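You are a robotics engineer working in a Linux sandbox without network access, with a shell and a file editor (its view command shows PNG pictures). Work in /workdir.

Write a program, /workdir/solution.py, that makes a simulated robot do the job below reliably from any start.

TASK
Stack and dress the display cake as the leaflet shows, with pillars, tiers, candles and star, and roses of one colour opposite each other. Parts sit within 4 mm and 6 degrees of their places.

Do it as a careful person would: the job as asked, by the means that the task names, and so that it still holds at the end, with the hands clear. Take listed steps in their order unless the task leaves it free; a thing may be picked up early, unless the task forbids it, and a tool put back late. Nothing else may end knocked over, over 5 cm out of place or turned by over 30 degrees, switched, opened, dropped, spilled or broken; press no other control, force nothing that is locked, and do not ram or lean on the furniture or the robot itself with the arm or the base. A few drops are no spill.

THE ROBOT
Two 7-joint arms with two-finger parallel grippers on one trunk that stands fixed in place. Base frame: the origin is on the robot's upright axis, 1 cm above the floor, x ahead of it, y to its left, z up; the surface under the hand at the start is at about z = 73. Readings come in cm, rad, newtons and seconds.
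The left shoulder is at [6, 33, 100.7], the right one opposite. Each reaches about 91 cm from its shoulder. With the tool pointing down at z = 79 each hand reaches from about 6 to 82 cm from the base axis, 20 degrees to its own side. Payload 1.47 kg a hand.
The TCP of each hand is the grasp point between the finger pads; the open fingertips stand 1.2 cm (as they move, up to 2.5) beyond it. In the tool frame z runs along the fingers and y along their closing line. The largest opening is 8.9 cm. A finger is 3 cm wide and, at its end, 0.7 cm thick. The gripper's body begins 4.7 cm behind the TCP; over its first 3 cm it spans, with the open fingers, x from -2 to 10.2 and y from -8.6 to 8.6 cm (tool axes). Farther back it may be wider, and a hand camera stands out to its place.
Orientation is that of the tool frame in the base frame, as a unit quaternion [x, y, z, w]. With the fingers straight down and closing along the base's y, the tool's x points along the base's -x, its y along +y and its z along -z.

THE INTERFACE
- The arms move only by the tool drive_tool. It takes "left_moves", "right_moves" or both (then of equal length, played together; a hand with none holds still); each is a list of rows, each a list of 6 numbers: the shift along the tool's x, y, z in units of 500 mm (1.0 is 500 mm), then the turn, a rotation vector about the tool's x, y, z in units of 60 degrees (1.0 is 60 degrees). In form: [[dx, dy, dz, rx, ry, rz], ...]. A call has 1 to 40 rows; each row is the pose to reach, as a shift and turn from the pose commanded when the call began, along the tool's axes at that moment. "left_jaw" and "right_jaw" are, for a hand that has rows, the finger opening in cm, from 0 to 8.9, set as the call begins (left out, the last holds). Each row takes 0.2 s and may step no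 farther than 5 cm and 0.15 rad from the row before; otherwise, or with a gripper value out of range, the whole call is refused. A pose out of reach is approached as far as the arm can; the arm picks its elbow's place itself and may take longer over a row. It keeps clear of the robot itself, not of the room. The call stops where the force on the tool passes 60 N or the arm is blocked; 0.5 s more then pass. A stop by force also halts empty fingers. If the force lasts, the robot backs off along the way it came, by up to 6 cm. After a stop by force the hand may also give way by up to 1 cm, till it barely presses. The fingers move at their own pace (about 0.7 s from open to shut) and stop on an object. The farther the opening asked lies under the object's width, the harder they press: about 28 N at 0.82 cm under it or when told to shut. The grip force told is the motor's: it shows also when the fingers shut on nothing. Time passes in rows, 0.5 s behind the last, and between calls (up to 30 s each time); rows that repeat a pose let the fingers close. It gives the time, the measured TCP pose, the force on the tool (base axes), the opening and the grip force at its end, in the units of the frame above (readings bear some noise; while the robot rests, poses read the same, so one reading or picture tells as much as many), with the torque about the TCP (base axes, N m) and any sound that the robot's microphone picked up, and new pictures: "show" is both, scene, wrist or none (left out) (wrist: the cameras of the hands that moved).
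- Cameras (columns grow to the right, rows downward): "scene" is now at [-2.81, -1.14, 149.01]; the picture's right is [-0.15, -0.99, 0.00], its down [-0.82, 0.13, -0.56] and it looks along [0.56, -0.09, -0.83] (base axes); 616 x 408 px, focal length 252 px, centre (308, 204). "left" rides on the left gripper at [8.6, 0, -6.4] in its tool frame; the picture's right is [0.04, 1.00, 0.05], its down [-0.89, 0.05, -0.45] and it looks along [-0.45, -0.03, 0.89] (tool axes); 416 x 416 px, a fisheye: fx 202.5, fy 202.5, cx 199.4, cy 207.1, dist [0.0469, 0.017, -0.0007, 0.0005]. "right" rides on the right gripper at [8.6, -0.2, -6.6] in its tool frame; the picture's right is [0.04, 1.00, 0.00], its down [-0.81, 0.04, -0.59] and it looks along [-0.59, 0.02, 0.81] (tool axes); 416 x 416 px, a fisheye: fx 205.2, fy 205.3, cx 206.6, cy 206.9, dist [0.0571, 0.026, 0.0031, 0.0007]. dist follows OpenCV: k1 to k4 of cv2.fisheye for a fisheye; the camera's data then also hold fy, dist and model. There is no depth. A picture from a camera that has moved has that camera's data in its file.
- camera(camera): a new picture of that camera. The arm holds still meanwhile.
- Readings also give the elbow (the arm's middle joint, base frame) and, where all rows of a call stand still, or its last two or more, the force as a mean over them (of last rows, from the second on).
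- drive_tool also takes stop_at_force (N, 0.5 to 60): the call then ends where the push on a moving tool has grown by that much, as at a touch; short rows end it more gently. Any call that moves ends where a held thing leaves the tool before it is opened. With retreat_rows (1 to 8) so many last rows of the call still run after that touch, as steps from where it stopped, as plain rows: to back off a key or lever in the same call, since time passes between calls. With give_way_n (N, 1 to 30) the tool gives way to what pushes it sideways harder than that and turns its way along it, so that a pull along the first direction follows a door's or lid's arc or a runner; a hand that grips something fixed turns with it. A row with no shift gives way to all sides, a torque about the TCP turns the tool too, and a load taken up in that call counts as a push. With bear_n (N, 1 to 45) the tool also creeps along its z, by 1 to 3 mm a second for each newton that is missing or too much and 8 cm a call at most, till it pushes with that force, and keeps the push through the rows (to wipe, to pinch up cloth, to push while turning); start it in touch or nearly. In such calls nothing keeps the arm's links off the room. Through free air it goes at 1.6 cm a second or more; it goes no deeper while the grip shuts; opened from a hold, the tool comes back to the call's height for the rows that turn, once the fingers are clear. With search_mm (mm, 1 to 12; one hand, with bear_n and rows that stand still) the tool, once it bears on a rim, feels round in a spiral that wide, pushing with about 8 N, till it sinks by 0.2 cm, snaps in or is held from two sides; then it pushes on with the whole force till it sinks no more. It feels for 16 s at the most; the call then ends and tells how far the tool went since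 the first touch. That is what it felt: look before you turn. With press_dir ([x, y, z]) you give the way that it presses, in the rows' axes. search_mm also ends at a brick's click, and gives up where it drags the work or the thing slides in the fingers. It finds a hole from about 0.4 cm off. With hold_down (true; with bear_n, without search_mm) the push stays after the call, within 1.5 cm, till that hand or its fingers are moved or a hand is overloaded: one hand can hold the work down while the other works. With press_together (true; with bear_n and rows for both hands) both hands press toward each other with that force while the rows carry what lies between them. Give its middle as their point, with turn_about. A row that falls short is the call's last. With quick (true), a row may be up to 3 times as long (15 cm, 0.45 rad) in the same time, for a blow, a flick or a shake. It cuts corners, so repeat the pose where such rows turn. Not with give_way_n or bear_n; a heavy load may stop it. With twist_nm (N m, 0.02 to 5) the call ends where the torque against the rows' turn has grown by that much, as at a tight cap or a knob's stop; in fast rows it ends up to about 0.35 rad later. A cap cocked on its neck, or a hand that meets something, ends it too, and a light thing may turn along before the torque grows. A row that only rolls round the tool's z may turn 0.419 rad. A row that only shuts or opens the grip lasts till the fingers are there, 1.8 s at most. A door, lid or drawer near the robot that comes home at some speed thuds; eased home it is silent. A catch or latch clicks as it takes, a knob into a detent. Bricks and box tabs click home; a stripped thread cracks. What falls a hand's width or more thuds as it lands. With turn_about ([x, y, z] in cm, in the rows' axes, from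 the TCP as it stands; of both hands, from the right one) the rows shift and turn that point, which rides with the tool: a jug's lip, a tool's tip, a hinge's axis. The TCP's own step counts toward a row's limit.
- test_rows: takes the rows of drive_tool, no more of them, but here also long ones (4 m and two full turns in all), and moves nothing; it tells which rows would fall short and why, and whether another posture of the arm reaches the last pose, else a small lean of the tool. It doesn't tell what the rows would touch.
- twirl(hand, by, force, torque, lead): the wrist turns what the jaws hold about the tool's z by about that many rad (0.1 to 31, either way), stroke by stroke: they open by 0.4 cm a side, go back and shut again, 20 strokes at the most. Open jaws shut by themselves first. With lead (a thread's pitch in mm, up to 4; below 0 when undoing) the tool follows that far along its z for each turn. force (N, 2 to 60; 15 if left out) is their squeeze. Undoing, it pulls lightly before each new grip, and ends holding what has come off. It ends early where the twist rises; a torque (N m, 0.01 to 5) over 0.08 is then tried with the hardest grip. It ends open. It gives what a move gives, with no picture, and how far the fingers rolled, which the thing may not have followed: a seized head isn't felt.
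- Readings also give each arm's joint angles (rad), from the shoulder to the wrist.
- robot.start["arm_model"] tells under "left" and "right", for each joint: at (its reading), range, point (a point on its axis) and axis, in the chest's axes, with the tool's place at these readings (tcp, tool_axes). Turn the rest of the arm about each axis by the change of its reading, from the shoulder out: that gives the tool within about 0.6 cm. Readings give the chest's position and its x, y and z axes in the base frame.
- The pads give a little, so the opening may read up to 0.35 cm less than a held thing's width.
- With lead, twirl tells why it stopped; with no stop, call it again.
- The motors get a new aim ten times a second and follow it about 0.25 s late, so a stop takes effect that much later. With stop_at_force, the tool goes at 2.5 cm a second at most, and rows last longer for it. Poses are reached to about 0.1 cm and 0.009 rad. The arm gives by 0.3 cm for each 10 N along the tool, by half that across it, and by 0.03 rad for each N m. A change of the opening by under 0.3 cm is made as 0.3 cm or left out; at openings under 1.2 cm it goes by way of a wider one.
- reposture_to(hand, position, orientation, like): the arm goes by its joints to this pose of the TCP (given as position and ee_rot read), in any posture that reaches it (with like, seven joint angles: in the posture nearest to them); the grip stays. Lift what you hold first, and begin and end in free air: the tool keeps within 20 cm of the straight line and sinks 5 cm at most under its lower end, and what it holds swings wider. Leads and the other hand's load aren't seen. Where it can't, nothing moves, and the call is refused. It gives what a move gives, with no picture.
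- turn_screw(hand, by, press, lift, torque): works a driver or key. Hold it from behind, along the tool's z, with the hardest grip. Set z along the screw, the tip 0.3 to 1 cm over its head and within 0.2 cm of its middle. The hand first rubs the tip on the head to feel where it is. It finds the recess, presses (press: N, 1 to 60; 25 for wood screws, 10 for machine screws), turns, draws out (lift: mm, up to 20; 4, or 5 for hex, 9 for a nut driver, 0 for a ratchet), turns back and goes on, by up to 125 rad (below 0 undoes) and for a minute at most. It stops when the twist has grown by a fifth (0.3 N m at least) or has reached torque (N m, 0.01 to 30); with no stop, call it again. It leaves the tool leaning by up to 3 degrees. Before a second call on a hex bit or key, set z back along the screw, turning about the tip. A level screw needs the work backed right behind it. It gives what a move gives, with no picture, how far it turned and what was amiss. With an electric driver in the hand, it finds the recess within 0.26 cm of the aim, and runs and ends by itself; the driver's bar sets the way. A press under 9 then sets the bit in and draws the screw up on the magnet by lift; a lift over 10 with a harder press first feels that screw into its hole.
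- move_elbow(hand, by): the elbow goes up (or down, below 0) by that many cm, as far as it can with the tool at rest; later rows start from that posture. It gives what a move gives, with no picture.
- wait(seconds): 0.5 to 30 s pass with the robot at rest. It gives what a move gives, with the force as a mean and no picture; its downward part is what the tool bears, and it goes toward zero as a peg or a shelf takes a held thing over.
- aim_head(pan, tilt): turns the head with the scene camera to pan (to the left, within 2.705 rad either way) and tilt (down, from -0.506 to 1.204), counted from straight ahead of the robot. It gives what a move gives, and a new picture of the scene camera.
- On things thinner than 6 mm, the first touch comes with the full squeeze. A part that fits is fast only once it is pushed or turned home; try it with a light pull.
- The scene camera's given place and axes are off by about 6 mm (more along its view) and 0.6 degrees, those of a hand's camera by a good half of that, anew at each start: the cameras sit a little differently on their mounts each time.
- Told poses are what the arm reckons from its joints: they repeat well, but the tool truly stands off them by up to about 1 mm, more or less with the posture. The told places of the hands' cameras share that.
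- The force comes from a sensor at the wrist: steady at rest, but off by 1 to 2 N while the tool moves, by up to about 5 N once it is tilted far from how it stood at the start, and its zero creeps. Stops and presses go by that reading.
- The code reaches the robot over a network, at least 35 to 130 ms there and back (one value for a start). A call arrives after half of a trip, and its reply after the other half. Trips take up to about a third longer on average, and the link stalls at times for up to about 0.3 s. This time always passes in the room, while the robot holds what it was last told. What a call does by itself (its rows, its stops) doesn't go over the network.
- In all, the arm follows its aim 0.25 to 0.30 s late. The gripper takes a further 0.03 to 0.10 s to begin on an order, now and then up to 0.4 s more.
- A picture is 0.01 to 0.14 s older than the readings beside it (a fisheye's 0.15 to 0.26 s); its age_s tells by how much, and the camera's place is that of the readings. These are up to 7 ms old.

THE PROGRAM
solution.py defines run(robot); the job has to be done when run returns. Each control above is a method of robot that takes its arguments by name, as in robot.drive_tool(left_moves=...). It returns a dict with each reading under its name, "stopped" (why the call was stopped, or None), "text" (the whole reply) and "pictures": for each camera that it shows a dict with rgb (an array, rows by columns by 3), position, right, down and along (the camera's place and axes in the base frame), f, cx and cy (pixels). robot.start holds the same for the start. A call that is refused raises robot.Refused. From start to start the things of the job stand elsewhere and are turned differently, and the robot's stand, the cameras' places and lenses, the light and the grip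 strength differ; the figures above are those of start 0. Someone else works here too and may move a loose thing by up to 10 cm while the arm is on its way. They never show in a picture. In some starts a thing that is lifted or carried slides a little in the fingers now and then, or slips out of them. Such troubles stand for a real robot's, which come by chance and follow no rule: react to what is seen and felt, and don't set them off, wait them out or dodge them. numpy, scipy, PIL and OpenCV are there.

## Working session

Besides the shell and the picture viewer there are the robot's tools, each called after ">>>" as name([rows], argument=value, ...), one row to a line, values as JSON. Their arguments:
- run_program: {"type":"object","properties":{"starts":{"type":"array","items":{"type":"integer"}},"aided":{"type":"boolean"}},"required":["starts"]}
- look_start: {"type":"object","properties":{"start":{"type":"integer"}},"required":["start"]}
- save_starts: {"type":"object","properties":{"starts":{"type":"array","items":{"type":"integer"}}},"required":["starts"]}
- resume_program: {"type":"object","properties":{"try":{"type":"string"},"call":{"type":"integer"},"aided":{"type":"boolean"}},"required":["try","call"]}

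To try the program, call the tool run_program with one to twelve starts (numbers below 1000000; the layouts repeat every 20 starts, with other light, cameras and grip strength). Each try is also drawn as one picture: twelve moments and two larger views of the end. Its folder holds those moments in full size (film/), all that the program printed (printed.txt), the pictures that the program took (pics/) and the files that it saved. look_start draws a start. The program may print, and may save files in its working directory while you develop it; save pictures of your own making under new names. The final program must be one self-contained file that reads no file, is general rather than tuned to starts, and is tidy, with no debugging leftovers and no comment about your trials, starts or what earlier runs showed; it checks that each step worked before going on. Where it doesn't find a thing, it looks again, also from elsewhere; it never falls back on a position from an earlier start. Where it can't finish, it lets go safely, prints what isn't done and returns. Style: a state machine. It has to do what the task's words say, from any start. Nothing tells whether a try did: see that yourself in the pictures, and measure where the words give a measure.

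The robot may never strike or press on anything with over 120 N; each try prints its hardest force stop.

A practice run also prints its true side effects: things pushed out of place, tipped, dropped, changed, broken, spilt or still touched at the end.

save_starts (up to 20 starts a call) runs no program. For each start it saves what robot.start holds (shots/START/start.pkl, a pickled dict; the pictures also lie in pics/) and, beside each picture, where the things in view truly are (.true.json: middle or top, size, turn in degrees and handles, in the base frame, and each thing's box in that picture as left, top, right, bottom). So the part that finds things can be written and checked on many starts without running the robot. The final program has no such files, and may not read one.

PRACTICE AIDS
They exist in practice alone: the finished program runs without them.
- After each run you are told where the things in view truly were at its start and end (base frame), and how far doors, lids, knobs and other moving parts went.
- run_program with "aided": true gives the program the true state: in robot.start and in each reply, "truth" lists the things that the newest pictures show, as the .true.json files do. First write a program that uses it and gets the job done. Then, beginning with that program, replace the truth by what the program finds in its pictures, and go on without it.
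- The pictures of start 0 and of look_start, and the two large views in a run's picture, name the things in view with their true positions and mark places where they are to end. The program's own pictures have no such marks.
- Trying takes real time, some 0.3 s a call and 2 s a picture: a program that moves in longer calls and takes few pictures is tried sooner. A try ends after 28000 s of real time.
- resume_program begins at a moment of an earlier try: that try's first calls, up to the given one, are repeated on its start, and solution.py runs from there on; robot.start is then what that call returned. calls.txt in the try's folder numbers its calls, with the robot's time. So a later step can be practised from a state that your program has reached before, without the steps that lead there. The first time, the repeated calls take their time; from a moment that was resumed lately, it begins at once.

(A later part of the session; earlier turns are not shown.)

```bash
cd /workdir && cat build.sh && wc -l src/*.py && cat src/00_head.py src/10_camera.py src/20_shapes.py
```

```text
#!/bin/bash
# build.sh [extra dev files]
cd /workdir; cat src/*.py > solution.py
for f in "$@"; do cat dev/$f.py >> solution.py; done
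python -c "import ast;ast.parse(open('/workdir/solution.py').read())"; wc -l solution.py
   106 src/00_head.py
    88 src/10_camera.py
   294 src/20_shapes.py
   102 src/25_fit.py
   165 src/27_find.py
   312 src/30_scene.py
   238 src/40_arm.py
   284 src/50_plan.py
   479 src/60_job.py
  2068 total
"""Stack and dress the display cake as its leaflet shows.

A state machine (class Job) surveys the table, calibrates both hand cameras on the holes of the
bottom tier and reads the leaflet. For each seat, in the leaflet's order, it then locates, grasps,
carries, aims, inserts, releases and verifies one part.

Lengths are in cm. Poses are 4x4 matrices in the base frame. A part's own frame has its origin at
the foot and z along the axis. Shapes are given at nominal size; the kit's scale is measured.
"""
import itertools
from contextlib import suppress
from copy import copy
from dataclasses import dataclass
from enum import Enum, auto

import cv2
import numpy as np
from numpy.linalg import inv, norm
from scipy.optimize import least_squares
from scipy.spatial.transform import Rotation

UP = np.array([0.0, 0.0, 1.0])
DOWNWARD = np.diag([-1.0, 1.0, -1.0, 1.0])      # the tool pointing down, its camera toward the robot
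HAND_EYE = np.array([8.6, 0.0, -6.5])           # about where that camera sits on the tool
WIDE_OPEN = 8.9


class Trouble(Exception):
    """A step did not work out."""


class NoWay(Trouble):
    """A move is not possible; nothing was touched."""


# ---------------------------------------------------------------------------------- geometry

def unit(v):
    return v / (norm(v, axis=-1, keepdims=True) + 1e-12)


def pose(position=(0, 0, 0), rotation=np.eye(3)):
    result = np.eye(4)
    result[:3, :3], result[:3, 3] = rotation, position
    return result


def turn(axis, degrees):
    """The pose that turns about the x, y or z axis; many poses for many angles."""
    i, j = {"x": (1, 2), "y": (2, 0), "z": (0, 1)}[axis]
    result = np.tile(np.eye(4), np.shape(degrees) + (1, 1))
    result[..., i, i] = result[..., j, j] = np.cos(np.radians(degrees))
    result[..., j, i] = np.sin(np.radians(degrees))
    result[..., i, j] = -result[..., j, i]
    return result


def shift(x=0.0, y=0.0, z=0.0):
    """The pose that only shifts; many poses for many shifts."""
    offsets = np.stack(np.broadcast_arrays(x, y, z), -1)
    result = np.tile(np.eye(4), offsets.shape[:-1] + (1, 1))
    result[..., :3, 3] = offsets
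    return result


def twist(vector):
    """The pose for a shift (first three numbers) and a rotation vector (last three)."""
    return pose(vector[:3], Rotation.from_rotvec(vector[3:]).as_matrix())


def rotation_vector(poses):
    return Rotation.from_matrix(poses[..., :3, :3]).as_rotvec()


def apply(poses, points):
    """Points (n, 3) moved by one pose, or by each of many."""
    return points @ np.swapaxes(poses[..., :3, :3], -1, -2) + poses[..., None, :3, 3]


def heading(frame):
    return np.degrees(np.arctan2(frame[1, 0], frame[0, 0]))


def lean(frame):
    return np.degrees(np.arccos(np.clip(frame[..., 2, 2], -1, 1)))


def wrapped(angle, period=360):
    return (angle + period / 2) % period - period / 2


def ring(radius, count, height=0.0, first=0.0):
    angles = np.radians(first) + np.arange(count) * 2 * np.pi / count
    return np.stack([radius * np.cos(angles), radius * np.sin(angles), np.full(count, height)], 1)


def span(reach, step):
    count = int(round(reach / step))
    return np.arange(-count, count + 1) * step


def grid(*axes):
    """Every combination of the values, as one flat array for each axis."""
    return [values.ravel() for values in np.meshgrid(*axes, indexing="ij")]


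# ----------------------------------------------------------------------------------- cameras

# Each paint's hue and its tolerance, then the strengths of colour over which it fades in and out.
PAINTS = {
    "cream": (70, 60, -1, 0, 0.45, 0.65),
    "white": (0, 999, -1, 0, 0.25, 0.45),
    "stem": (0, 999, -1, 0, 0.2, 0.45),
    "wood": (55, 30, -0.1, 0.2, 0.8, 1.1),
    "dowel": (55, 30, 0.1, 0.3, 0.8, 1.1),
    "gold": (68, 24, 0.55, 0.85, 8, 9),
    "wax": (35, 30, 0.5, 0.78, 8, 9),
    "ribbon": (30, 30, 0.4, 0.7, 8, 9),
    "red": (5, 32, 0.55, 0.9, 8, 9),
    "yellow": (79, 22, 0.55, 0.95, 8, 9),
    "paper": (0, 999, -1, 0, 0.3, 0.5),
    "print": (68, 25, 0.25, 0.5, 8, 9),
    "hole": (0, 999, -1, 0, 8, 9),
}
PALE_PAINTS = ("cream", "white", "wood")
ICING = (1.0, 0.95, 0.82)


@dataclass(eq=False)
class Camera:
    """What is learnt about a camera: its true place as seen from its told one, and its colour cast."""
    name: str
    mount: np.ndarray
    gains: np.ndarray


class View:
    """One picture, with the means to look up points of the room in it."""

    def __init__(self, picture, camera):
        self.camera, self.age = camera, picture.get("age_s", 0.0)
        self.told = pose(picture["position"], np.stack([picture[axis] for axis in ("right", "down", "along")], 1))
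        self.focal = np.array([picture["f"], picture.get("fy", picture["f"])])
        self.centre = np.array([picture["cx"], picture["cy"]]) - 0.5
        self.fisheye = picture.get("dist")
        self.rgb = picture["rgb"].astype(np.float32) / 255
        self.usable = np.pad(np.ones(np.subtract(self.rgb.shape[:2], 6), np.uint8), 3)
        if self.fisheye is not None:
            rows, columns = np.indices(self.usable.shape)
            self.usable[np.hypot(columns - columns.mean(), rows - rows.mean()) > 0.55 * len(rows)] = 0

    @property
    def frame(self):
        return self.told @ self.camera.mount

    @property
    def eye(self):
        return self.frame[:3, 3]

    def project(self, points):
        local = (points - self.eye) @ self.frame[:3, :3]
        if self.fisheye is None:
            return self.centre + self.focal * local[..., :2] / np.maximum(local[..., 2:], 1e-3)
        angle = np.arctan2(np.hypot(local[..., :1], local[..., 1:2]), local[..., 2:])
        bent = angle * np.polyval([*self.fisheye[::-1], 1], angle ** 2)
        return self.centre + self.focal * bent * unit(local[..., :2])

    def hull(self, points):
        return cv2.convexHull(self.project(points).round().astype(np.int32))

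    def cover(self, points):
        """Mark what lies behind the hull of these points as hidden."""
        cv2.fillConvexPoly(self.usable, self.hull(points), 0)

    def shows(self, pixels):
        columns, rows = np.moveaxis(np.clip(pixels + 0.5, 0, np.array(self.usable.shape[::-1]) - 1).astype(int), -1, 0)
        return self.usable[rows, columns] > 0

    def sample(self, pixels):
        """The colours, with the cast taken out, at pixels (rows, columns, 2)."""
        colours = cv2.remap(self.rgb, pixels.astype(np.float32), None, cv2.INTER_CUBIC)
        return np.maximum(colours, 0) * self.camera.gains.astype(np.float32)


def likeness(colours, paint):
    """How much each colour looks like the paint (a row of PAINTS), from 0 to 1."""
    red, green, blue = np.moveaxis(np.log(colours + 0.02), -1, 0)
    hue, tolerance, faint, full, rich, garish = paint
    strength = np.hypot(red - green, green - blue)
    off = wrapped(np.degrees(np.arctan2(green - blue, red - green)) - hue) * np.minimum(strength / 0.25, 1)
    within = np.minimum((strength - faint) / (full - faint), (garish - strength) / (garish - rich)).clip(0, 1)
    return within * np.exp(-(off / tolerance) ** 4)


# ------------------------------------------------------------------------------------ shapes

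@dataclass(frozen=True)
class Kind:
    """What is known of one kind of thing, at nominal size."""
    profile: tuple          # (radius, height, paint of the stretch that begins here), foot first
    holes: tuple = ()       # (x, y, radius) of each hole in the deck
    deck: float = 0.0       # height of the face that carries other parts
    body: float = 0.0       # height of the middle of what is seen
    peg: float = 0.0        # how far it sinks into, or onto, its seat
    catch: float = 0.18     # how far apart the tries lie when its hole is felt for
    entry: float = 0.6      # how far it must have sunk to be let go
    grip: float = 0.0       # height at which the pads take it
    tips: float = 0.0       # height down to which the fingertips reach
    width: float = 0.0      # its width between the pads
    squeeze: float = 0.9    # how far under that width the jaws are driven
    soft: bool = False      # whether it narrows as a whole in a grip
    rest: int = 90          # the lean, in degrees, at which it is best set down on the table
    wobble: int = 0         # degrees by which it can tip toward a pad
    count: int = 1          # how many the kit has
    period: int = 0         # degrees after which it looks the same; 0 if it is round
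    block: tuple = (0, 0)   # for a holder, the half lengths of its straight sides


def drilled(reach, first, radius):
    return tuple((x, y, radius) for x, y, _ in ring(reach, 4, 0, first))


def rose(paint):
    return Kind(((0.12, 0, "stem"), (0.21, 0.25, "stem"), (0.21, 1.8, paint), (0.68, 1.85, paint),
                 (1.22, 2.14, paint), (1.43, 2.82, paint), (1.05, 3.35, paint), (0.48, 3.7, paint)),
                body=2.75, peg=1.8, grip=2.7, tips=1.8, width=2.75, squeeze=0.55, rest=62, wobble=18, count=2)


KINDS = {
    "bottom tier": Kind(((10.5, 0, "gold"), (10.5, 0.4, "gold"), (8.9, 0.4, None), (8.55, 1.05, "ribbon"),
                         (8.55, 2.95, "cream"), (8.5, 7.0, "cream"), (8.38, 7.28, "cream"), (8.1, 7.4, "cream")),
                        holes=drilled(6.6, 0, 0.25) + drilled(4.243, 45, 0.51), deck=7.4, body=7.4, period=90),
    "middle tier": Kind(((6.2, 1.0, "white"), (6.2, 1.4, "white"), (5.55, 1.4, None), (5.25, 2.05, "ribbon"),
                         (5.25, 3.2, "cream"), (5.2, 5.6, "cream"), (5.08, 5.88, "cream"), (4.8, 6.0, "cream"),
                         (0.6, 6.0, "dowel"), (0.6, 8.4, "dowel"), (0.42, 8.6, "dowel")),
                        holes=drilled(4.1, 0, 0.25), deck=6.0, body=6.0, peg=1.0, grip=7.5, tips=6.35, width=1.2,
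                        catch=0.3, entry=-0.5, squeeze=0.45, soft=True, rest=0, period=90),
    "top tier": Kind(((3.05, 0.1, None), (2.85, 0.6, "ribbon"), (2.85, 1.65, "cream"), (2.8, 4.2, "cream"),
                      (2.68, 4.48, "cream"), (2.4, 4.6, "cream")),
                     holes=((0, 0, 0.27),), deck=4.6, body=3.0, peg=2.6, grip=3.0, tips=1.3, width=5.6,
                     catch=0.3, squeeze=0.5, soft=True, rest=0),
    "pillar": Kind(((0.3, 0, "white"), (0.47, 0.35, "white"), (0.47, 3.5, "white"), (0.95, 3.5, "white"),
                    (0.95, 3.88, "white"), (0.79, 4.35, "white"), (0.71, 7.5, "white"), (0.9, 8.18, "white"),
                    (0.9, 8.7, "white")),
                   holes=((0, 0, 0.48),), deck=8.7, body=6.5, peg=3.5, grip=8.3, tips=6.3, width=1.75,
                   catch=0.28, count=4),
    "candle": Kind(((0.12, 0, "gold"), (0.21, 0.25, "gold"), (0.21, 1.8, "gold"), (0.4, 1.8, "gold"),
                    (0.66, 2.08, "gold"), (0.68, 2.58, "gold"), (0.45, 2.58, "wax"), (0.45, 8.0, "wax"),
                    (0.22, 8.35, "wax")),
                   body=5.2, peg=1.8, grip=6.9, tips=5.6, width=0.9, count=4),
    "star": Kind(((0.12, 0, "gold"), (0.22, 0.25, "gold"), (0.22, 1.5, "gold"), (0.6, 1.5, "gold"),
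                  (0.6, 1.7, "gold"), (0.22, 1.7, "gold"), (0.22, 4.5, "gold")),
                 body=5.5, peg=1.5, grip=5.7, tips=4.4, width=0.6, period=180),
    "red rose": rose("red"),
    "yellow rose": rose("yellow"),
    "pillar holder": Kind(((0.5, 0, "wood"), (0.5, 4.4, "wood")), deck=4.4, body=4.4, period=90, block=(5.15, 5.15),
                          holes=drilled(4.243, 45, 0.51)),
    "candle holder": Kind(((0.5, 0, "wood"), (0.5, 2.6, "wood")), deck=2.6, body=2.6, period=180, block=(6.7, 7.9),
                          holes=tuple((x, y, 0.25) for x, y in zip(*grid(span(5, 5), span(6, 6))))),
}
ROSES = ("red rose", "yellow rose")
ROSE_LEANS = (62, 80, 131)      # degrees at which a rose lies on its side
STAR_RADII, STAR_THICKNESS, WICK = (2.4, 1.05), 0.6, 0.6
LEAFLET_LEAN, LEAFLET_FOOT = 29.4, 0.4
LEAFLET_HEIGHT, PLAN_CENTRE, PLAN_RADIUS, PLAN_ROSES = 0.71, (0.165, 0.155, 0), 0.122, 0.083    # in leaflet widths


class Solid:
    """A stack of upright slabs with rounded corners: (half length, half width, radius, bottom, top)."""

    def __init__(self, *slabs):
        self.slabs = np.array(slabs, float)

    def distance(self, points):
        """How far the points (in its own frame) lie outside; rough beyond a hand's width."""
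        hull = np.r_[self.slabs[:, :3].max(0), self.slabs[:, 3].min(), self.slabs[:, 4].max()]
        result = self.slab_distance(points, hull)
        near = result < 4
        result[near] = self.slab_distance(points[near][:, None], self.slabs.T).min(1)
        return result

    @staticmethod
    def slab_distance(points, slab):
        x, y, z = np.moveaxis(points, -1, 0)
        aside = np.hypot(np.maximum(np.abs(x) - slab[0], 0), np.maximum(np.abs(y) - slab[1], 0)) - slab[2]
        above = np.maximum(slab[3] - z, z - slab[4])
        return np.hypot(np.maximum(aside, 0), np.maximum(above, 0))


class Figure(Solid):
    """A solid with edges: (point, tangent, both faces' normals, outward, always seen, paint)."""
    turned = False      # whether it is round but for its holes

    def __init__(self, slabs, edges):
        super().__init__(*slabs)
        (self.points, self.tangents, self.face_a, self.face_b, self.outward, self.marked,
         paints) = map(np.array, zip(*edges))
        self.paints, self.on_hole = np.array([PAINTS[paint] for paint in paints]), paints == "hole"
        self.worth = np.where(self.on_hole | (paints == "stem"), 3, 1)
        self.polarity = 1.0 * self.on_hole - (paints == "wood")      # 1: darker inside, -1: lighter

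    def hides(self, points, eye, grow):
        """Which points it hides from the eye when widened by a margin (all in its own frame)."""
        return np.zeros(len(points), bool)

    def contour(self, eye):
        """Indices of the edges seen from the eye (in its own frame)."""
        sight = eye - self.points
        front_a, front_b = (sight * self.face_a).sum(1) > 0, (sight * self.face_b).sum(1) > 0
        seen = np.flatnonzero(np.where(self.marked, front_b, front_a != front_b))
        return seen[~self.hides(self.points[seen], eye, -0.02)]


class Leaflet(Figure):
    """The card that leans back from its lower right corner, with the cake's plan in a gold ring."""

    def __init__(self, width):
        axes = width * turn("y", LEAFLET_LEAN)[:3, :3] @ np.array([[0, 0, -1], [1, 0, 0], [0, 1, 0]])
        half = np.array([0.5, LEAFLET_HEIGHT / 2, 0])
        lines = [(half * (1 + out + share * along), along * half / 20, out, "paper")
                 for out, along in zip(ring(1, 4), ring(1, 4, 0, 90)) for share in span(1, 1 / 20)]
        lines += [(PLAN_CENTRE + PLAN_RADIUS * out, along * PLAN_RADIUS / 4, out, "print")
                  for out, along in zip(ring(1, 60), ring(1, 60, 0, 90))]
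        self.front, self.extent = unit(axes[:, 2]), axes @ (2 * half)
        self.roses = (PLAN_CENTRE + ring(PLAN_ROSES, 4)[:, None] + ring(0.006, 8)) @ axes.T
        super().__init__([], [(axes @ point, axes @ along, self.front, self.front, axes @ out, True, paint)
                              for point, along, out, paint in lines])

    def distance(self, points):
        beyond = np.concatenate([points - self.extent, -points[..., 1:2], points @ self.front[:, None]], -1)
        return norm(np.maximum(beyond - 0.3, 0), axis=-1)


class Shape(Figure):
    """A part or holder of the kit."""

    def __init__(self, name, scale):
        kind = KINDS[name]
        self.name, self.scale = name, scale
        self.period, self.catch, self.entry, self.squeeze, self.soft, self.rest, self.wobble = (
            kind.period, kind.catch, kind.entry, kind.squeeze, kind.soft, kind.rest, kind.wobble)
        self.deck, self.body, self.peg, self.grip, self.tips, self.width = (
            scale * value for value in (kind.deck, kind.body, kind.peg, kind.grip, kind.tips, kind.width))
        self.holes = [(np.array([x, y, kind.deck]) * scale, radius * scale) for x, y, radius in kind.holes]
        self.block = scale * np.array(kind.block)
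        self.turned = name != "star" and not self.block.any()
        self.profile = scale * np.array([point[:2] for point in kind.profile])
        self.radius, self.height = self.profile.max(0)
        stretch = np.searchsorted(self.profile[:, 1], self.body - 0.01) - 1
        self.paint, self.girth = kind.profile[stretch][2], self.profile[stretch, 0] + self.block.mean()
        stretches = [(a, b) for a, b in zip(self.profile, self.profile[1:]) if b[1] > a[1]]
        self.drums = [(min(a[0], b[0]), a[1], b[1]) for a, b in stretches]
        slabs = [(*self.block, max(a[0], b[0]), a[1], b[1]) for a, b in stretches]
        edges = self.block_edges() if self.block.any() else self.turned_edges([point[2] for point in kind.profile])
        self.spins = np.arange(0, 360, 15)      # turns about the axis at which it can be taken
        if name == "star":
            self.girth, self.spins = STAR_RADII[1] * scale, np.array([0, 180])
            edges += self.plate_edges()
            slabs.append((self.radius - 0.3, 0, STAR_THICKNESS / 2, self.body - self.radius, self.height))
        if name == "candle":
            slabs.append((0, 0, 0.1, self.height, self.height + WICK * scale))
        super().__init__(slabs, edges)

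    def by_its_points(self):
        """The star as it has to be taken when it lies flat."""
        flat = copy(self)
        flat.width, flat.spins = 2 * self.radius, self.spins + 90
        flat.grip = self.body + self.radius * np.tan(np.radians(18))
        return flat

    def turned_edges(self, paints):
        """The rims, side lines and holes of a round part."""
        count = 120 if self.radius > 4 else 48
        spokes = ring(1, count)
        corners = np.vstack([(0, self.profile[0, 1]), self.profile, (0, self.height)])
        paints = paints[:1] + paints
        normals = unit(np.diff(corners, axis=0)[:, ::-1] * (1, -1))
        edges = []
        for i, (radius, height) in enumerate(self.profile):
            marked = paints[i] != paints[i + 1]
            if paints[i] and paints[i + 1]:
                for out, along in zip(spokes, ring(radius * 2 * np.pi / count, count, 0, 90)):
                    a, b = (n[0] * out + n[1] * UP for n in normals[i:i + 2])
                    away = normals[i + 1, 1] * out - normals[i + 1, 0] * UP if marked else a + b
                    edges.append((radius * out + height * UP, along, a, b, away, marked, paints[i + 1]))
        sides = list(zip(spokes, ring(1, count, 0, -180 / count), ring(1, count, 0, 180 / count)))
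        for low, high, normal, paint in zip(corners, corners[1:], normals, paints):
            pieces = int(np.ceil((high[1] - low[1]) / 0.25)) if paint else 0
            for piece in range(pieces):
                step = (high - low) / pieces
                radius, height = low + step * (piece + 0.5)
                edges += [(radius * out + height * UP, step[0] * out + step[1] * UP,
                           normal[0] * a + normal[1] * UP, normal[0] * b + normal[1] * UP, out, False, paint)
                          for out, a, b in sides]
        for centre, radius in self.holes:
            edges += [(centre + radius * out, np.cross(UP, out) * radius * np.pi / 8, UP, UP, out, True, "hole")
                      for out in ring(1, 16)]
        return edges

    def block_edges(self):
        """The straight edges of a holder's top."""
        half = np.r_[self.block, 0]
        edges = [(out * (half + self.radius) + share * along * half + self.height * UP, along * half / 12,
                  out, UP, out, True, "wood")
                 for out, along in zip(ring(1, 4), ring(1, 4, 0, 90)) for share in span(1, 1 / 12)]
        self.radius += norm(half)
        return edges

    def plate_edges(self):
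        """The outline of the star's plate, which lies in the part's x-z plane."""
        flat = ring(1, 10, 0, 90)[:, :2] * np.tile(STAR_RADII, 5)[:, None] * self.scale
        corners = np.stack([flat[:, 0], np.zeros(10), flat[:, 1] + self.body], 1)
        self.radius, _, self.height = corners.max(0)
        across = np.array([0, STAR_THICKNESS * self.scale / 2, 0])
        sides = np.roll(corners, -1, 0) - corners
        normals = unit(np.cross(across, sides))
        edges = []
        for i, (corner, side, normal) in enumerate(zip(corners, sides, normals)):
            for sign in (-1, 1):
                face = unit(sign * across)
                edges += [(corner + share * side + sign * across, side / 6, face, normal, face + normal, False, "gold")
                          for share in (np.arange(6) + 0.5) / 6]
                if i % 2 == 0:
                    edges.append((corner + sign * across / 2, across, normals[i - 1], normal,
                                  normals[i - 1] + normal, False, "gold"))
        return edges

    def hides(self, points, eye, grow):
        rays = np.where(np.abs(eye - points) < 1e-9, 1e-9, eye - points)
        if self.block.any():
            half = np.r_[self.block + self.profile[0, 0] + grow, self.height / 2 - 0.05]
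            ends = np.sort([(UP * self.height / 2 + sign * half - points) / rays for sign in (-1, 1)], 0).clip(0, 1)
            return ends[0].max(1) < ends[1].min(1)
        nearest = -(points[:, :2] * rays[:, :2]).sum(1) / (rays[:, :2] ** 2).sum(1)
        hidden = np.zeros(len(points), bool)
        for radius, low, high in self.drums:
            ends = np.sort([(level - points[:, 2]) / rays[:, 2] for level in (low + 0.02, high - 0.05)], 0).clip(0, 1)
            closest = points[:, :2] + nearest.clip(*ends)[:, None] * rays[:, :2]
            hidden |= (ends[1] > ends[0]) & (norm(closest, axis=1) < radius + grow)
        return hidden | self.plate_hides(points, unit(rays), grow) if self.name == "star" else hidden

    def plate_hides(self, points, rays, grow):
        outer, inner = np.multiply(STAR_RADII, self.scale)
        starts = points - UP * self.body
        steps = np.maximum(span(outer, 0.15) - (starts * rays).sum(1, keepdims=True), 0)
        x, y, z = np.moveaxis(starts[:, None] + steps[..., None] * rays[:, None], -1, 0)
        off_tip = np.abs(wrapped(np.arctan2(x, z), 0.4 * np.pi))
        rim = outer * inner * np.sin(np.pi / 5) / (outer * np.sin(off_tip) + inner * np.sin(np.pi / 5 - off_tip))
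        return ((np.hypot(x, z) < rim + grow) & (np.abs(y) < STAR_THICKNESS * self.scale / 2 + grow)).any(1)


@dataclass(eq=False)
class Thing:
    """A shape at a place. It rides on its carrier: a holder, a tier or a hand."""
    shape: Solid
    local: np.ndarray
    carrier: object = None
    speed: float = 0.0      # cm a second at which it slips along the table

    @property
    def pose(self):
        return self.local if self.carrier is None else self.carrier.pose @ self.local

    @property
    def middle(self):
        return (self.pose @ shift(z=self.shape.body))[:3, 3]

    @property
    def top(self):
        return apply(self.pose, self.shape.points)[:, 2].max()

    def put(self, where, carrier):
        self.carrier, self.local = carrier, where if carrier is None else inv(carrier.pose) @ where

    def distance(self, points):
        return self.shape.distance(apply(inv(self.pose), points))

    def hides(self, points, eye):
        """Which of the points it hides from the eye."""
        shape, inward = self.shape, inv(self.pose)
        points, (eye,) = apply(inward, points), apply(inward, eye[None])
        hidden = norm(np.cross(unit(points - eye), UP * shape.height / 2 - eye), axis=1) < np.hypot(
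            shape.radius, shape.height / 2) + 0.2
        if hidden.any():
            hidden[hidden] = shape.hides(points[hidden], eye, 0.12)
        return hidden
```

```bash
cd /workdir && cat src/25_fit.py src/27_find.py
```

```text
# -------------------------------------------------------------------- matching shapes to views

class Outline:
    """The edges of a shape that one view shows, were the shape near a given pose."""

    def __init__(self, shape, where, view, blockers):
        eye, = apply(inv(where), view.eye[None])
        seen = shape.contour(eye)
        seen = seen[view.shows(view.project(apply(where, shape.points[seen])))]
        for blocker in blockers:
            seen = seen[~blocker.hides(apply(where, shape.points[seen]), view.eye)]
        self.view, self.points, self.on_hole = view, shape.points[seen], shape.on_hole[seen]
        self.on_rim = shape.turned & ~self.on_hole
        self.paints, self.polarity = shape.paints[seen].T, shape.polarity[seen]
        across = np.cross(shape.tangents[seen], unit(self.points - eye))
        self.pixel = norm(self.points - eye, axis=1) / view.focal[0]
        self.weights = norm(across, axis=1) / self.pixel * shape.worth[seen]
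        self.outward = unit(across) * np.sign((across * shape.outward[seen]).sum(1, keepdims=True))

    def support(self, poses, slack=0.0):
        """For each pose, the length of outline with the right paint inside and another colour outside."""
        step = self.outward * np.maximum(slack, 1.5 * self.pixel)[:, None]
        deep, inner, outer = (self.view.sample(self.view.project(apply(poses, self.points + way * step)))
                              for way in (-2.3, -1, 1))
        change = np.log((outer + 0.04) / (inner + 0.04))
        contrast = np.where(self.polarity, (self.polarity * change.mean(2)).clip(0) / 0.3, norm(change, axis=2) / 0.25)
        painted = np.maximum(likeness(inner, self.paints), likeness(deep, self.paints) * (not slack))
        return (painted * (1 - np.exp(-contrast ** 2))) @ self.weights

    def match(self, where, reach):
        """Look across each edge, up to reach pixels away, for where the picture has it."""
        pixels = self.view.project(apply(where, self.points))
        self.normals = unit(self.view.project(apply(where, self.points + 0.01 * self.outward)) - pixels)
        steps = span(reach + 2, 0.5)
        trace = self.view.sample(pixels[:, None] + steps[:, None] * self.normals[:, None])
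        change = np.gradient(trace, axis=1)
        slope = np.where(self.polarity, (self.polarity * change.sum(2).T).clip(0), norm(change, axis=2).T).T
        before, here, after = slope[:, 3:-5], slope[:, 4:-4], slope[:, 5:-3]
        clear = here / (here + 0.06 * (trace[:, 4:-4].mean(2) + 0.1))
        merit = clear * (0.15 + likeness(trace[:, 1:-7], self.paints[..., None])) * (here >= np.maximum(before, after))
        best = np.arange(len(pixels)), np.argmax(merit * np.exp(-0.7 * (steps[4:-4] / reach) ** 2), 1)
        offset = steps[4:-4] + 0.25 * (after - before) / np.maximum(2 * here - before - after, 1e-6)
        self.found = pixels + offset[best].clip(-reach, reach)[:, None] * self.normals
        self.trust, self.matched_at = self.weights * merit[best] ** 2, where

    def misfit(self, where):
        """How far the edges lie from where they were matched, with outliers counting little."""
        unspun = where @ turn("z", heading(inv(where) @ self.matched_at))       # rims tell nothing of the spin
        points = np.where(self.on_rim[:, None], apply(unspun, self.points), apply(where, self.points))
        error = ((self.view.project(points) - self.found) * self.normals).sum(1)
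        return np.sign(error) * np.sqrt(0.5 * self.trust * np.log1p((error / 0.8) ** 2))


def outlines(shape, where, views, blockers):
    every = (Outline(shape, where, view, blockers) for view in views)
    return [outline for outline in every if outline.weights.sum() > 10]


def agreement(shape, poses, views, blockers, slack=0.0):
    """For each of some like poses, the share of the shape's outline that the views bear out."""
    seen = outlines(shape, poses[len(poses) // 2], views, blockers)
    total = sum(outline.weights.sum() for outline in seen) + 10
    return sum((outline.support(poses, slack) for outline in seen), np.zeros(len(poses))) / total


def scan(shape, poses, views, blockers, slack):
    return poses[np.argmax(agreement(shape, poses, views, blockers, slack))]


def ranked(shape, groups, views, blockers, slack):
    """The likeliest pose of each group of like poses; the best first."""
    options = []
    for poses in groups:
        seen = outlines(shape, poses[len(poses) // 2], views, blockers)
        merits = sum((each.support(poses, slack) - 0.25 * each.weights.sum() for each in seen), np.zeros(len(poses)))
        options.append((merits.max(), poses[merits.argmax()]))
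    return [where for _, where in sorted(options, key=lambda option: -option[0])]


def fit(shape, where, views, blockers, freedom, pivot=None):
    """Move the shape until its outline lies on the pictures' edges.

    Freedom is how far it may plausibly shift (cm) and turn (rad) in the axes of the pivot.
    """
    pivot = where if pivot is None else pivot
    rest, amounts = inv(pivot) @ where, np.zeros(6)

    def moved(trial):
        return pivot @ twist(trial * freedom) @ rest

    def errors(trial):
        place = moved(trial)
        return np.concatenate([trial] + [outline.misfit(place) for outline in seen])

    for reach in (4, 2.5, 1.5):
        seen = outlines(shape, moved(amounts), views, blockers)
        for outline in seen:
            outline.match(moved(amounts), reach)
        amounts = least_squares(errors, amounts, method="lm", xtol=1e-3, ftol=1e-3).x
    return moved(amounts)


def hole_turn(shape, where, views, blockers):
    """The pose turned about its axis so that the shape's holes lie on the darkest spots."""
    poses = where @ turn("z", span(shape.period / 2, 1))
    centres = apply(poses, np.array([centre for centre, _ in shape.holes]))
    darkness = np.zeros(len(poses))
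    for view in views:
        pixels = view.project(centres)
        seen = view.shows(pixels)
        for blocker in blockers + [Thing(shape, where)]:
            seen &= ~blocker.hides(centres.reshape(-1, 3) + 0.15 * UP, view.eye).reshape(seen.shape)
        light = np.log(view.sample(pixels).mean(2) + 0.04)
        darkness += (seen * (np.median(light, 0) - light).clip(0, 0.7)).sum(1)
    return poses[np.argmax(sum(np.roll(darkness, step) for step in range(-2, 3)))]


def turned_to_fit(shape, where, views, blockers):
    """The pose turned about its axis to where the shape fits the views best."""
    if not shape.period:
        return where
    if shape.holes and not shape.block.any():
        return hole_turn(shape, where, views, blockers)
    offsets = shift(*grid(span(4.2, 0.6), span(4.2, 0.6))) if shape.block.any() else shift([0.0])
    poses = [offsets @ where @ turn("z", angle) for angle in np.arange(0, shape.period, 5)]
    scores = [agreement(shape, alike, views, blockers, 0.05 * shape.radius) for alike in poses]
    return np.vstack(poses)[np.argmax(scores)]


def best_fit(shape, guess, rivals, views, blockers, freedom, pivot=None):
    """The fit from a guess or, if clearly better, from a rival; and how well the views bear it out."""
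    poses = [fit(shape, where, views, blockers, np.array(freedom), pivot) for where in (guess, *rivals)]
    scores = [agreement(shape, where[None], views, blockers)[0] for where in poses]
    best = np.argmax(scores) if max(scores) > scores[0] + 0.03 else 0
    return poses[best], scores[best]


def located(shape, guess, views, blockers, reach):
    """A shape's pose within reach of a guess and at its level, and how well the views bear it out."""
    rival = scan(shape, shift(*grid(span(reach, 0.2), span(reach, 0.2))) @ guess, views, blockers, 0.2)
    freedom = (0.5, 0.5, 0, 0, 0, 0.05 * bool(shape.period or lean(guess) > 10))
    return best_fit(shape, guess, [rival], views, blockers, freedom, shift(*Thing(shape, guess).middle))


def blobs(paint, girth, level, views, centre, reach):
    """Points at a level, near a centre, where the views show a patch of the paint, and how clearly; the best first."""
    cell = min(0.4, girth / 2)
    x, y = np.meshgrid(centre[0] + span(reach + 2 * girth, cell), centre[1] + span(reach + 2 * girth, cell))
    points = np.stack([x, y, np.full(x.shape, level)], -1)
    total, count = np.zeros(x.shape), 0.5
    for view in views:
        pixels = view.project(points)
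        colours, seen = view.sample(pixels), view.shows(pixels)
        total += seen * likeness(colours, PAINTS[paint]) * (colours.max(2) if paint in PALE_PAINTS else 1)
        count += seen
    radii = np.hypot(*np.meshgrid(span(1.5 * girth + 0.5, cell), span(1.5 * girth + 0.5, cell)))
    inside, around = radii < girth, (radii > 1.1 * girth) & (radii < 1.5 * girth + 0.5)
    score = cv2.filter2D(total / count, -1, inside / inside.sum() - around / around.sum())
    peaks = (score >= cv2.dilate(score, inside.astype(np.uint8))) & (score > 0.01)
    peaks &= np.hypot(x - centre[0], y - centre[1]) < reach
    order = np.argsort(-score[peaks])
    return points[peaks][order], score[peaks][order]


def tumbled(shape, spot, views, blockers):
    """The pose of a part that lies anyhow near a spot, and how well the views bear it out."""
    blockers = [thing for thing in blockers if thing.distance(spot[None])[0] < 10]
    step, spins = 0.3 + 0.15 * shape.girth, (0, 45, 90, 135) if shape.name == "star" else (0,)
    across, along = span(0.8 + 0.4 * shape.girth, step), span(0.3 * shape.height, step)
    offsets, to_middle = shift(*grid(across, across, along - shape.body)), shift(z=shape.body)
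    groups = (shift(*spot) @ turn("z", bearing) @ turn("y", tilt) @ turn("z", spin) @ offsets
              for tilt in range(0, 181, 18) for spin in spins
              for bearing in np.linspace(0, 360, int(1 + 22 * np.sin(np.radians(tilt))), endpoint=False))
    freedom, finalists = np.array([0.3, 0.3, 0.3, 0.1, 0.1, 0.3 * (not shape.turned)]), []
    for where in ranked(shape, groups, views, blockers, 0.3)[:6]:
        for angle, way in ((8, 0.3), (4, 0.15)):
            offsets = shift(*grid(span(way, way), span(way, way), span(4 * way, way) - shape.body))
            groups = (where @ to_middle @ turn("x", x) @ turn("y", y) @ offsets
                      for x, y in itertools.product(span(angle, angle), repeat=2))
            where = ranked(shape, groups, views, blockers, way * 0.7)[0]
        finalists.append(fit(shape, where, views, blockers, freedom, where @ to_middle)[None])
    where = ranked(shape, finalists, views, blockers, 0)[0]
    if shape.turned:
        where = where @ turn("z", np.degrees(np.arctan2(where[2, 1], where[2, 0])))
    return where, agreement(shape, where[None], views, blockers)[0]


def lying_pose(shape, spot, level, view):
    """The pose of a rose that lies on its side at that level, from one view."""
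    x, y = grid(spot[0] + span(0.5, 0.25), spot[1] + span(0.5, 0.25))
    bearings, tilts = grid(np.arange(0, 360, 10), ROSE_LEANS)
    attitudes = turn("z", bearings) @ turn("y", tilts) @ shift(z=-shape.body)
    groups = (shift(x, y, level - apply(attitude, shape.points)[:, 2].min()) @ attitude for attitude in attitudes)
    return ranked(shape, groups, [view], [], 0.2)[0]


def unmoved(part, before, after):
    """Whether two views of a hand show the part that it holds in the same place."""
    mask = np.zeros_like(after.usable)
    for low, high in zip(part.shape.profile, part.shape.profile[1:]):
        rims = apply(part.pose, np.vstack([ring(radius, 16, height) for radius, height in (low, high)]))
        cv2.fillConvexPoly(mask, after.hull(rims), 1)
    pixels = np.argwhere(cv2.erode(mask, np.ones((3, 3))) & after.usable)[:, ::-1]
    offsets = np.stack(grid(span(3, 0.5), span(3, 0.5)), 1)

    def relief(view, places):
        slopes = np.gradient(np.log(cv2.GaussianBlur(view.rgb, (0, 0), 1) + 0.05), axis=(0, 1))
        slopes = np.dstack([cv2.remap(slope, places.astype(np.float32), None, cv2.INTER_CUBIC) for slope in slopes])
        return unit((slopes / np.hypot(norm(slopes, axis=2, keepdims=True), 0.06)).reshape(len(places), -1))

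    alike = relief(after, pixels + offsets[:, None]) @ relief(before, pixels[None])[0]
    return alike[len(offsets) // 2] > max(0.42, alike.max() - 0.05)


def pad_frame(part):
    """An upright frame between the pads that hold the part, with y along their closing line."""
    return shift(*(part.pose @ shift(z=part.shape.grip))[:3, 3]) @ turn("z", heading(part.carrier.pose @ turn("z", 90)) - 90)


def squash(part):
    """How a held part is narrowed along the closing line."""
    return np.diag([1, part.carrier.read("finger_gap") / part.shape.width if part.shape.soft else 1, 1, 1])


def slide_of(part, view):
    """How far a held part has slid up or down; None if that alone does not explain its hand's view."""
    pads, slides = pad_frame(part), span(2, 0.05)
    poses = shift(z=slides) @ squash(part) @ inv(pads) @ part.pose
    upright, *tipped = (agreement(part.shape, pads @ turn("y", tilt) @ poses, [view], [])
                        for tilt in ((0, -18, -10, 10, 18) if part.shape.soft else (0,)))
    return slides[upright.argmax()] if upright.max() > np.max(tipped, initial=SEEN) else None


def trimmed_pose(part, view, blockers):
    """The pose of a held part, corrected along the closing line, which the hand's view shows best."""
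    return fit(part.shape, part.pose, [view], blockers, np.array([0, 0.05, 0, 0.01, 0, 0]), pad_frame(part))


def shown_pose(part, views):
    """The pose in the hand of a part that may have slid and tipped between the pads; the views are in the tool frame."""
    shape = part.shape
    pivot = shift(*(part.local @ shift(z=shape.grip))[:3, 3] * (1, 0, 1))
    held = squash(part) @ pose(rotation=part.local[:3, :3]) @ shift(z=-shape.grip)
    x, z = grid(span(1.2, 0.3), span(1.5, 0.3))
    groups = (pivot @ shift(x, 0, z) @ turn("y", tilt) @ turn("x", roll) @ held
              for tilt, roll in itertools.product(span(45, 3), span(shape.wobble, 6)))
    rivals = ranked(shape, groups, views, [], 0.2)[:3]
    freedom = (0.3, 0.1, 0.3, 0.01 + np.radians(shape.wobble) / 2, 0.1, 0)
    where, score = best_fit(shape, pivot @ held, rivals, views, [], freedom, pivot)
    return where @ inv(held) @ inv(squash(part)) @ held, score


def seated_pose(part, views, blockers):
    """Where the views show a part that was put in its seat, and how well they bear it out."""
    shape = part.shape
    where = scan(shape, part.pose @ shift(z=span(shape.peg, 0.1).clip(0)), views, blockers, 0.1)
    where = fit(shape, where, views, blockers, np.array([0.02, 0.02, 0.3, 0.005, 0.005, 0.05 * bool(shape.period)]))
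    return where, agreement(shape, where[None], views, blockers)[0]


def absent(part, views, blockers):
    """Whether the views look upon much of the part's place and show next to nothing of it."""
    length = sum(outline.weights.sum() for outline in outlines(part.shape, part.pose, views, blockers))
    poses = part.pose @ shift(*grid(span(0.2, 0.2), span(0.2, 0.2)))
    return length > 100 and agreement(part.shape, poses, views, blockers).max() < SEEN / 3
```

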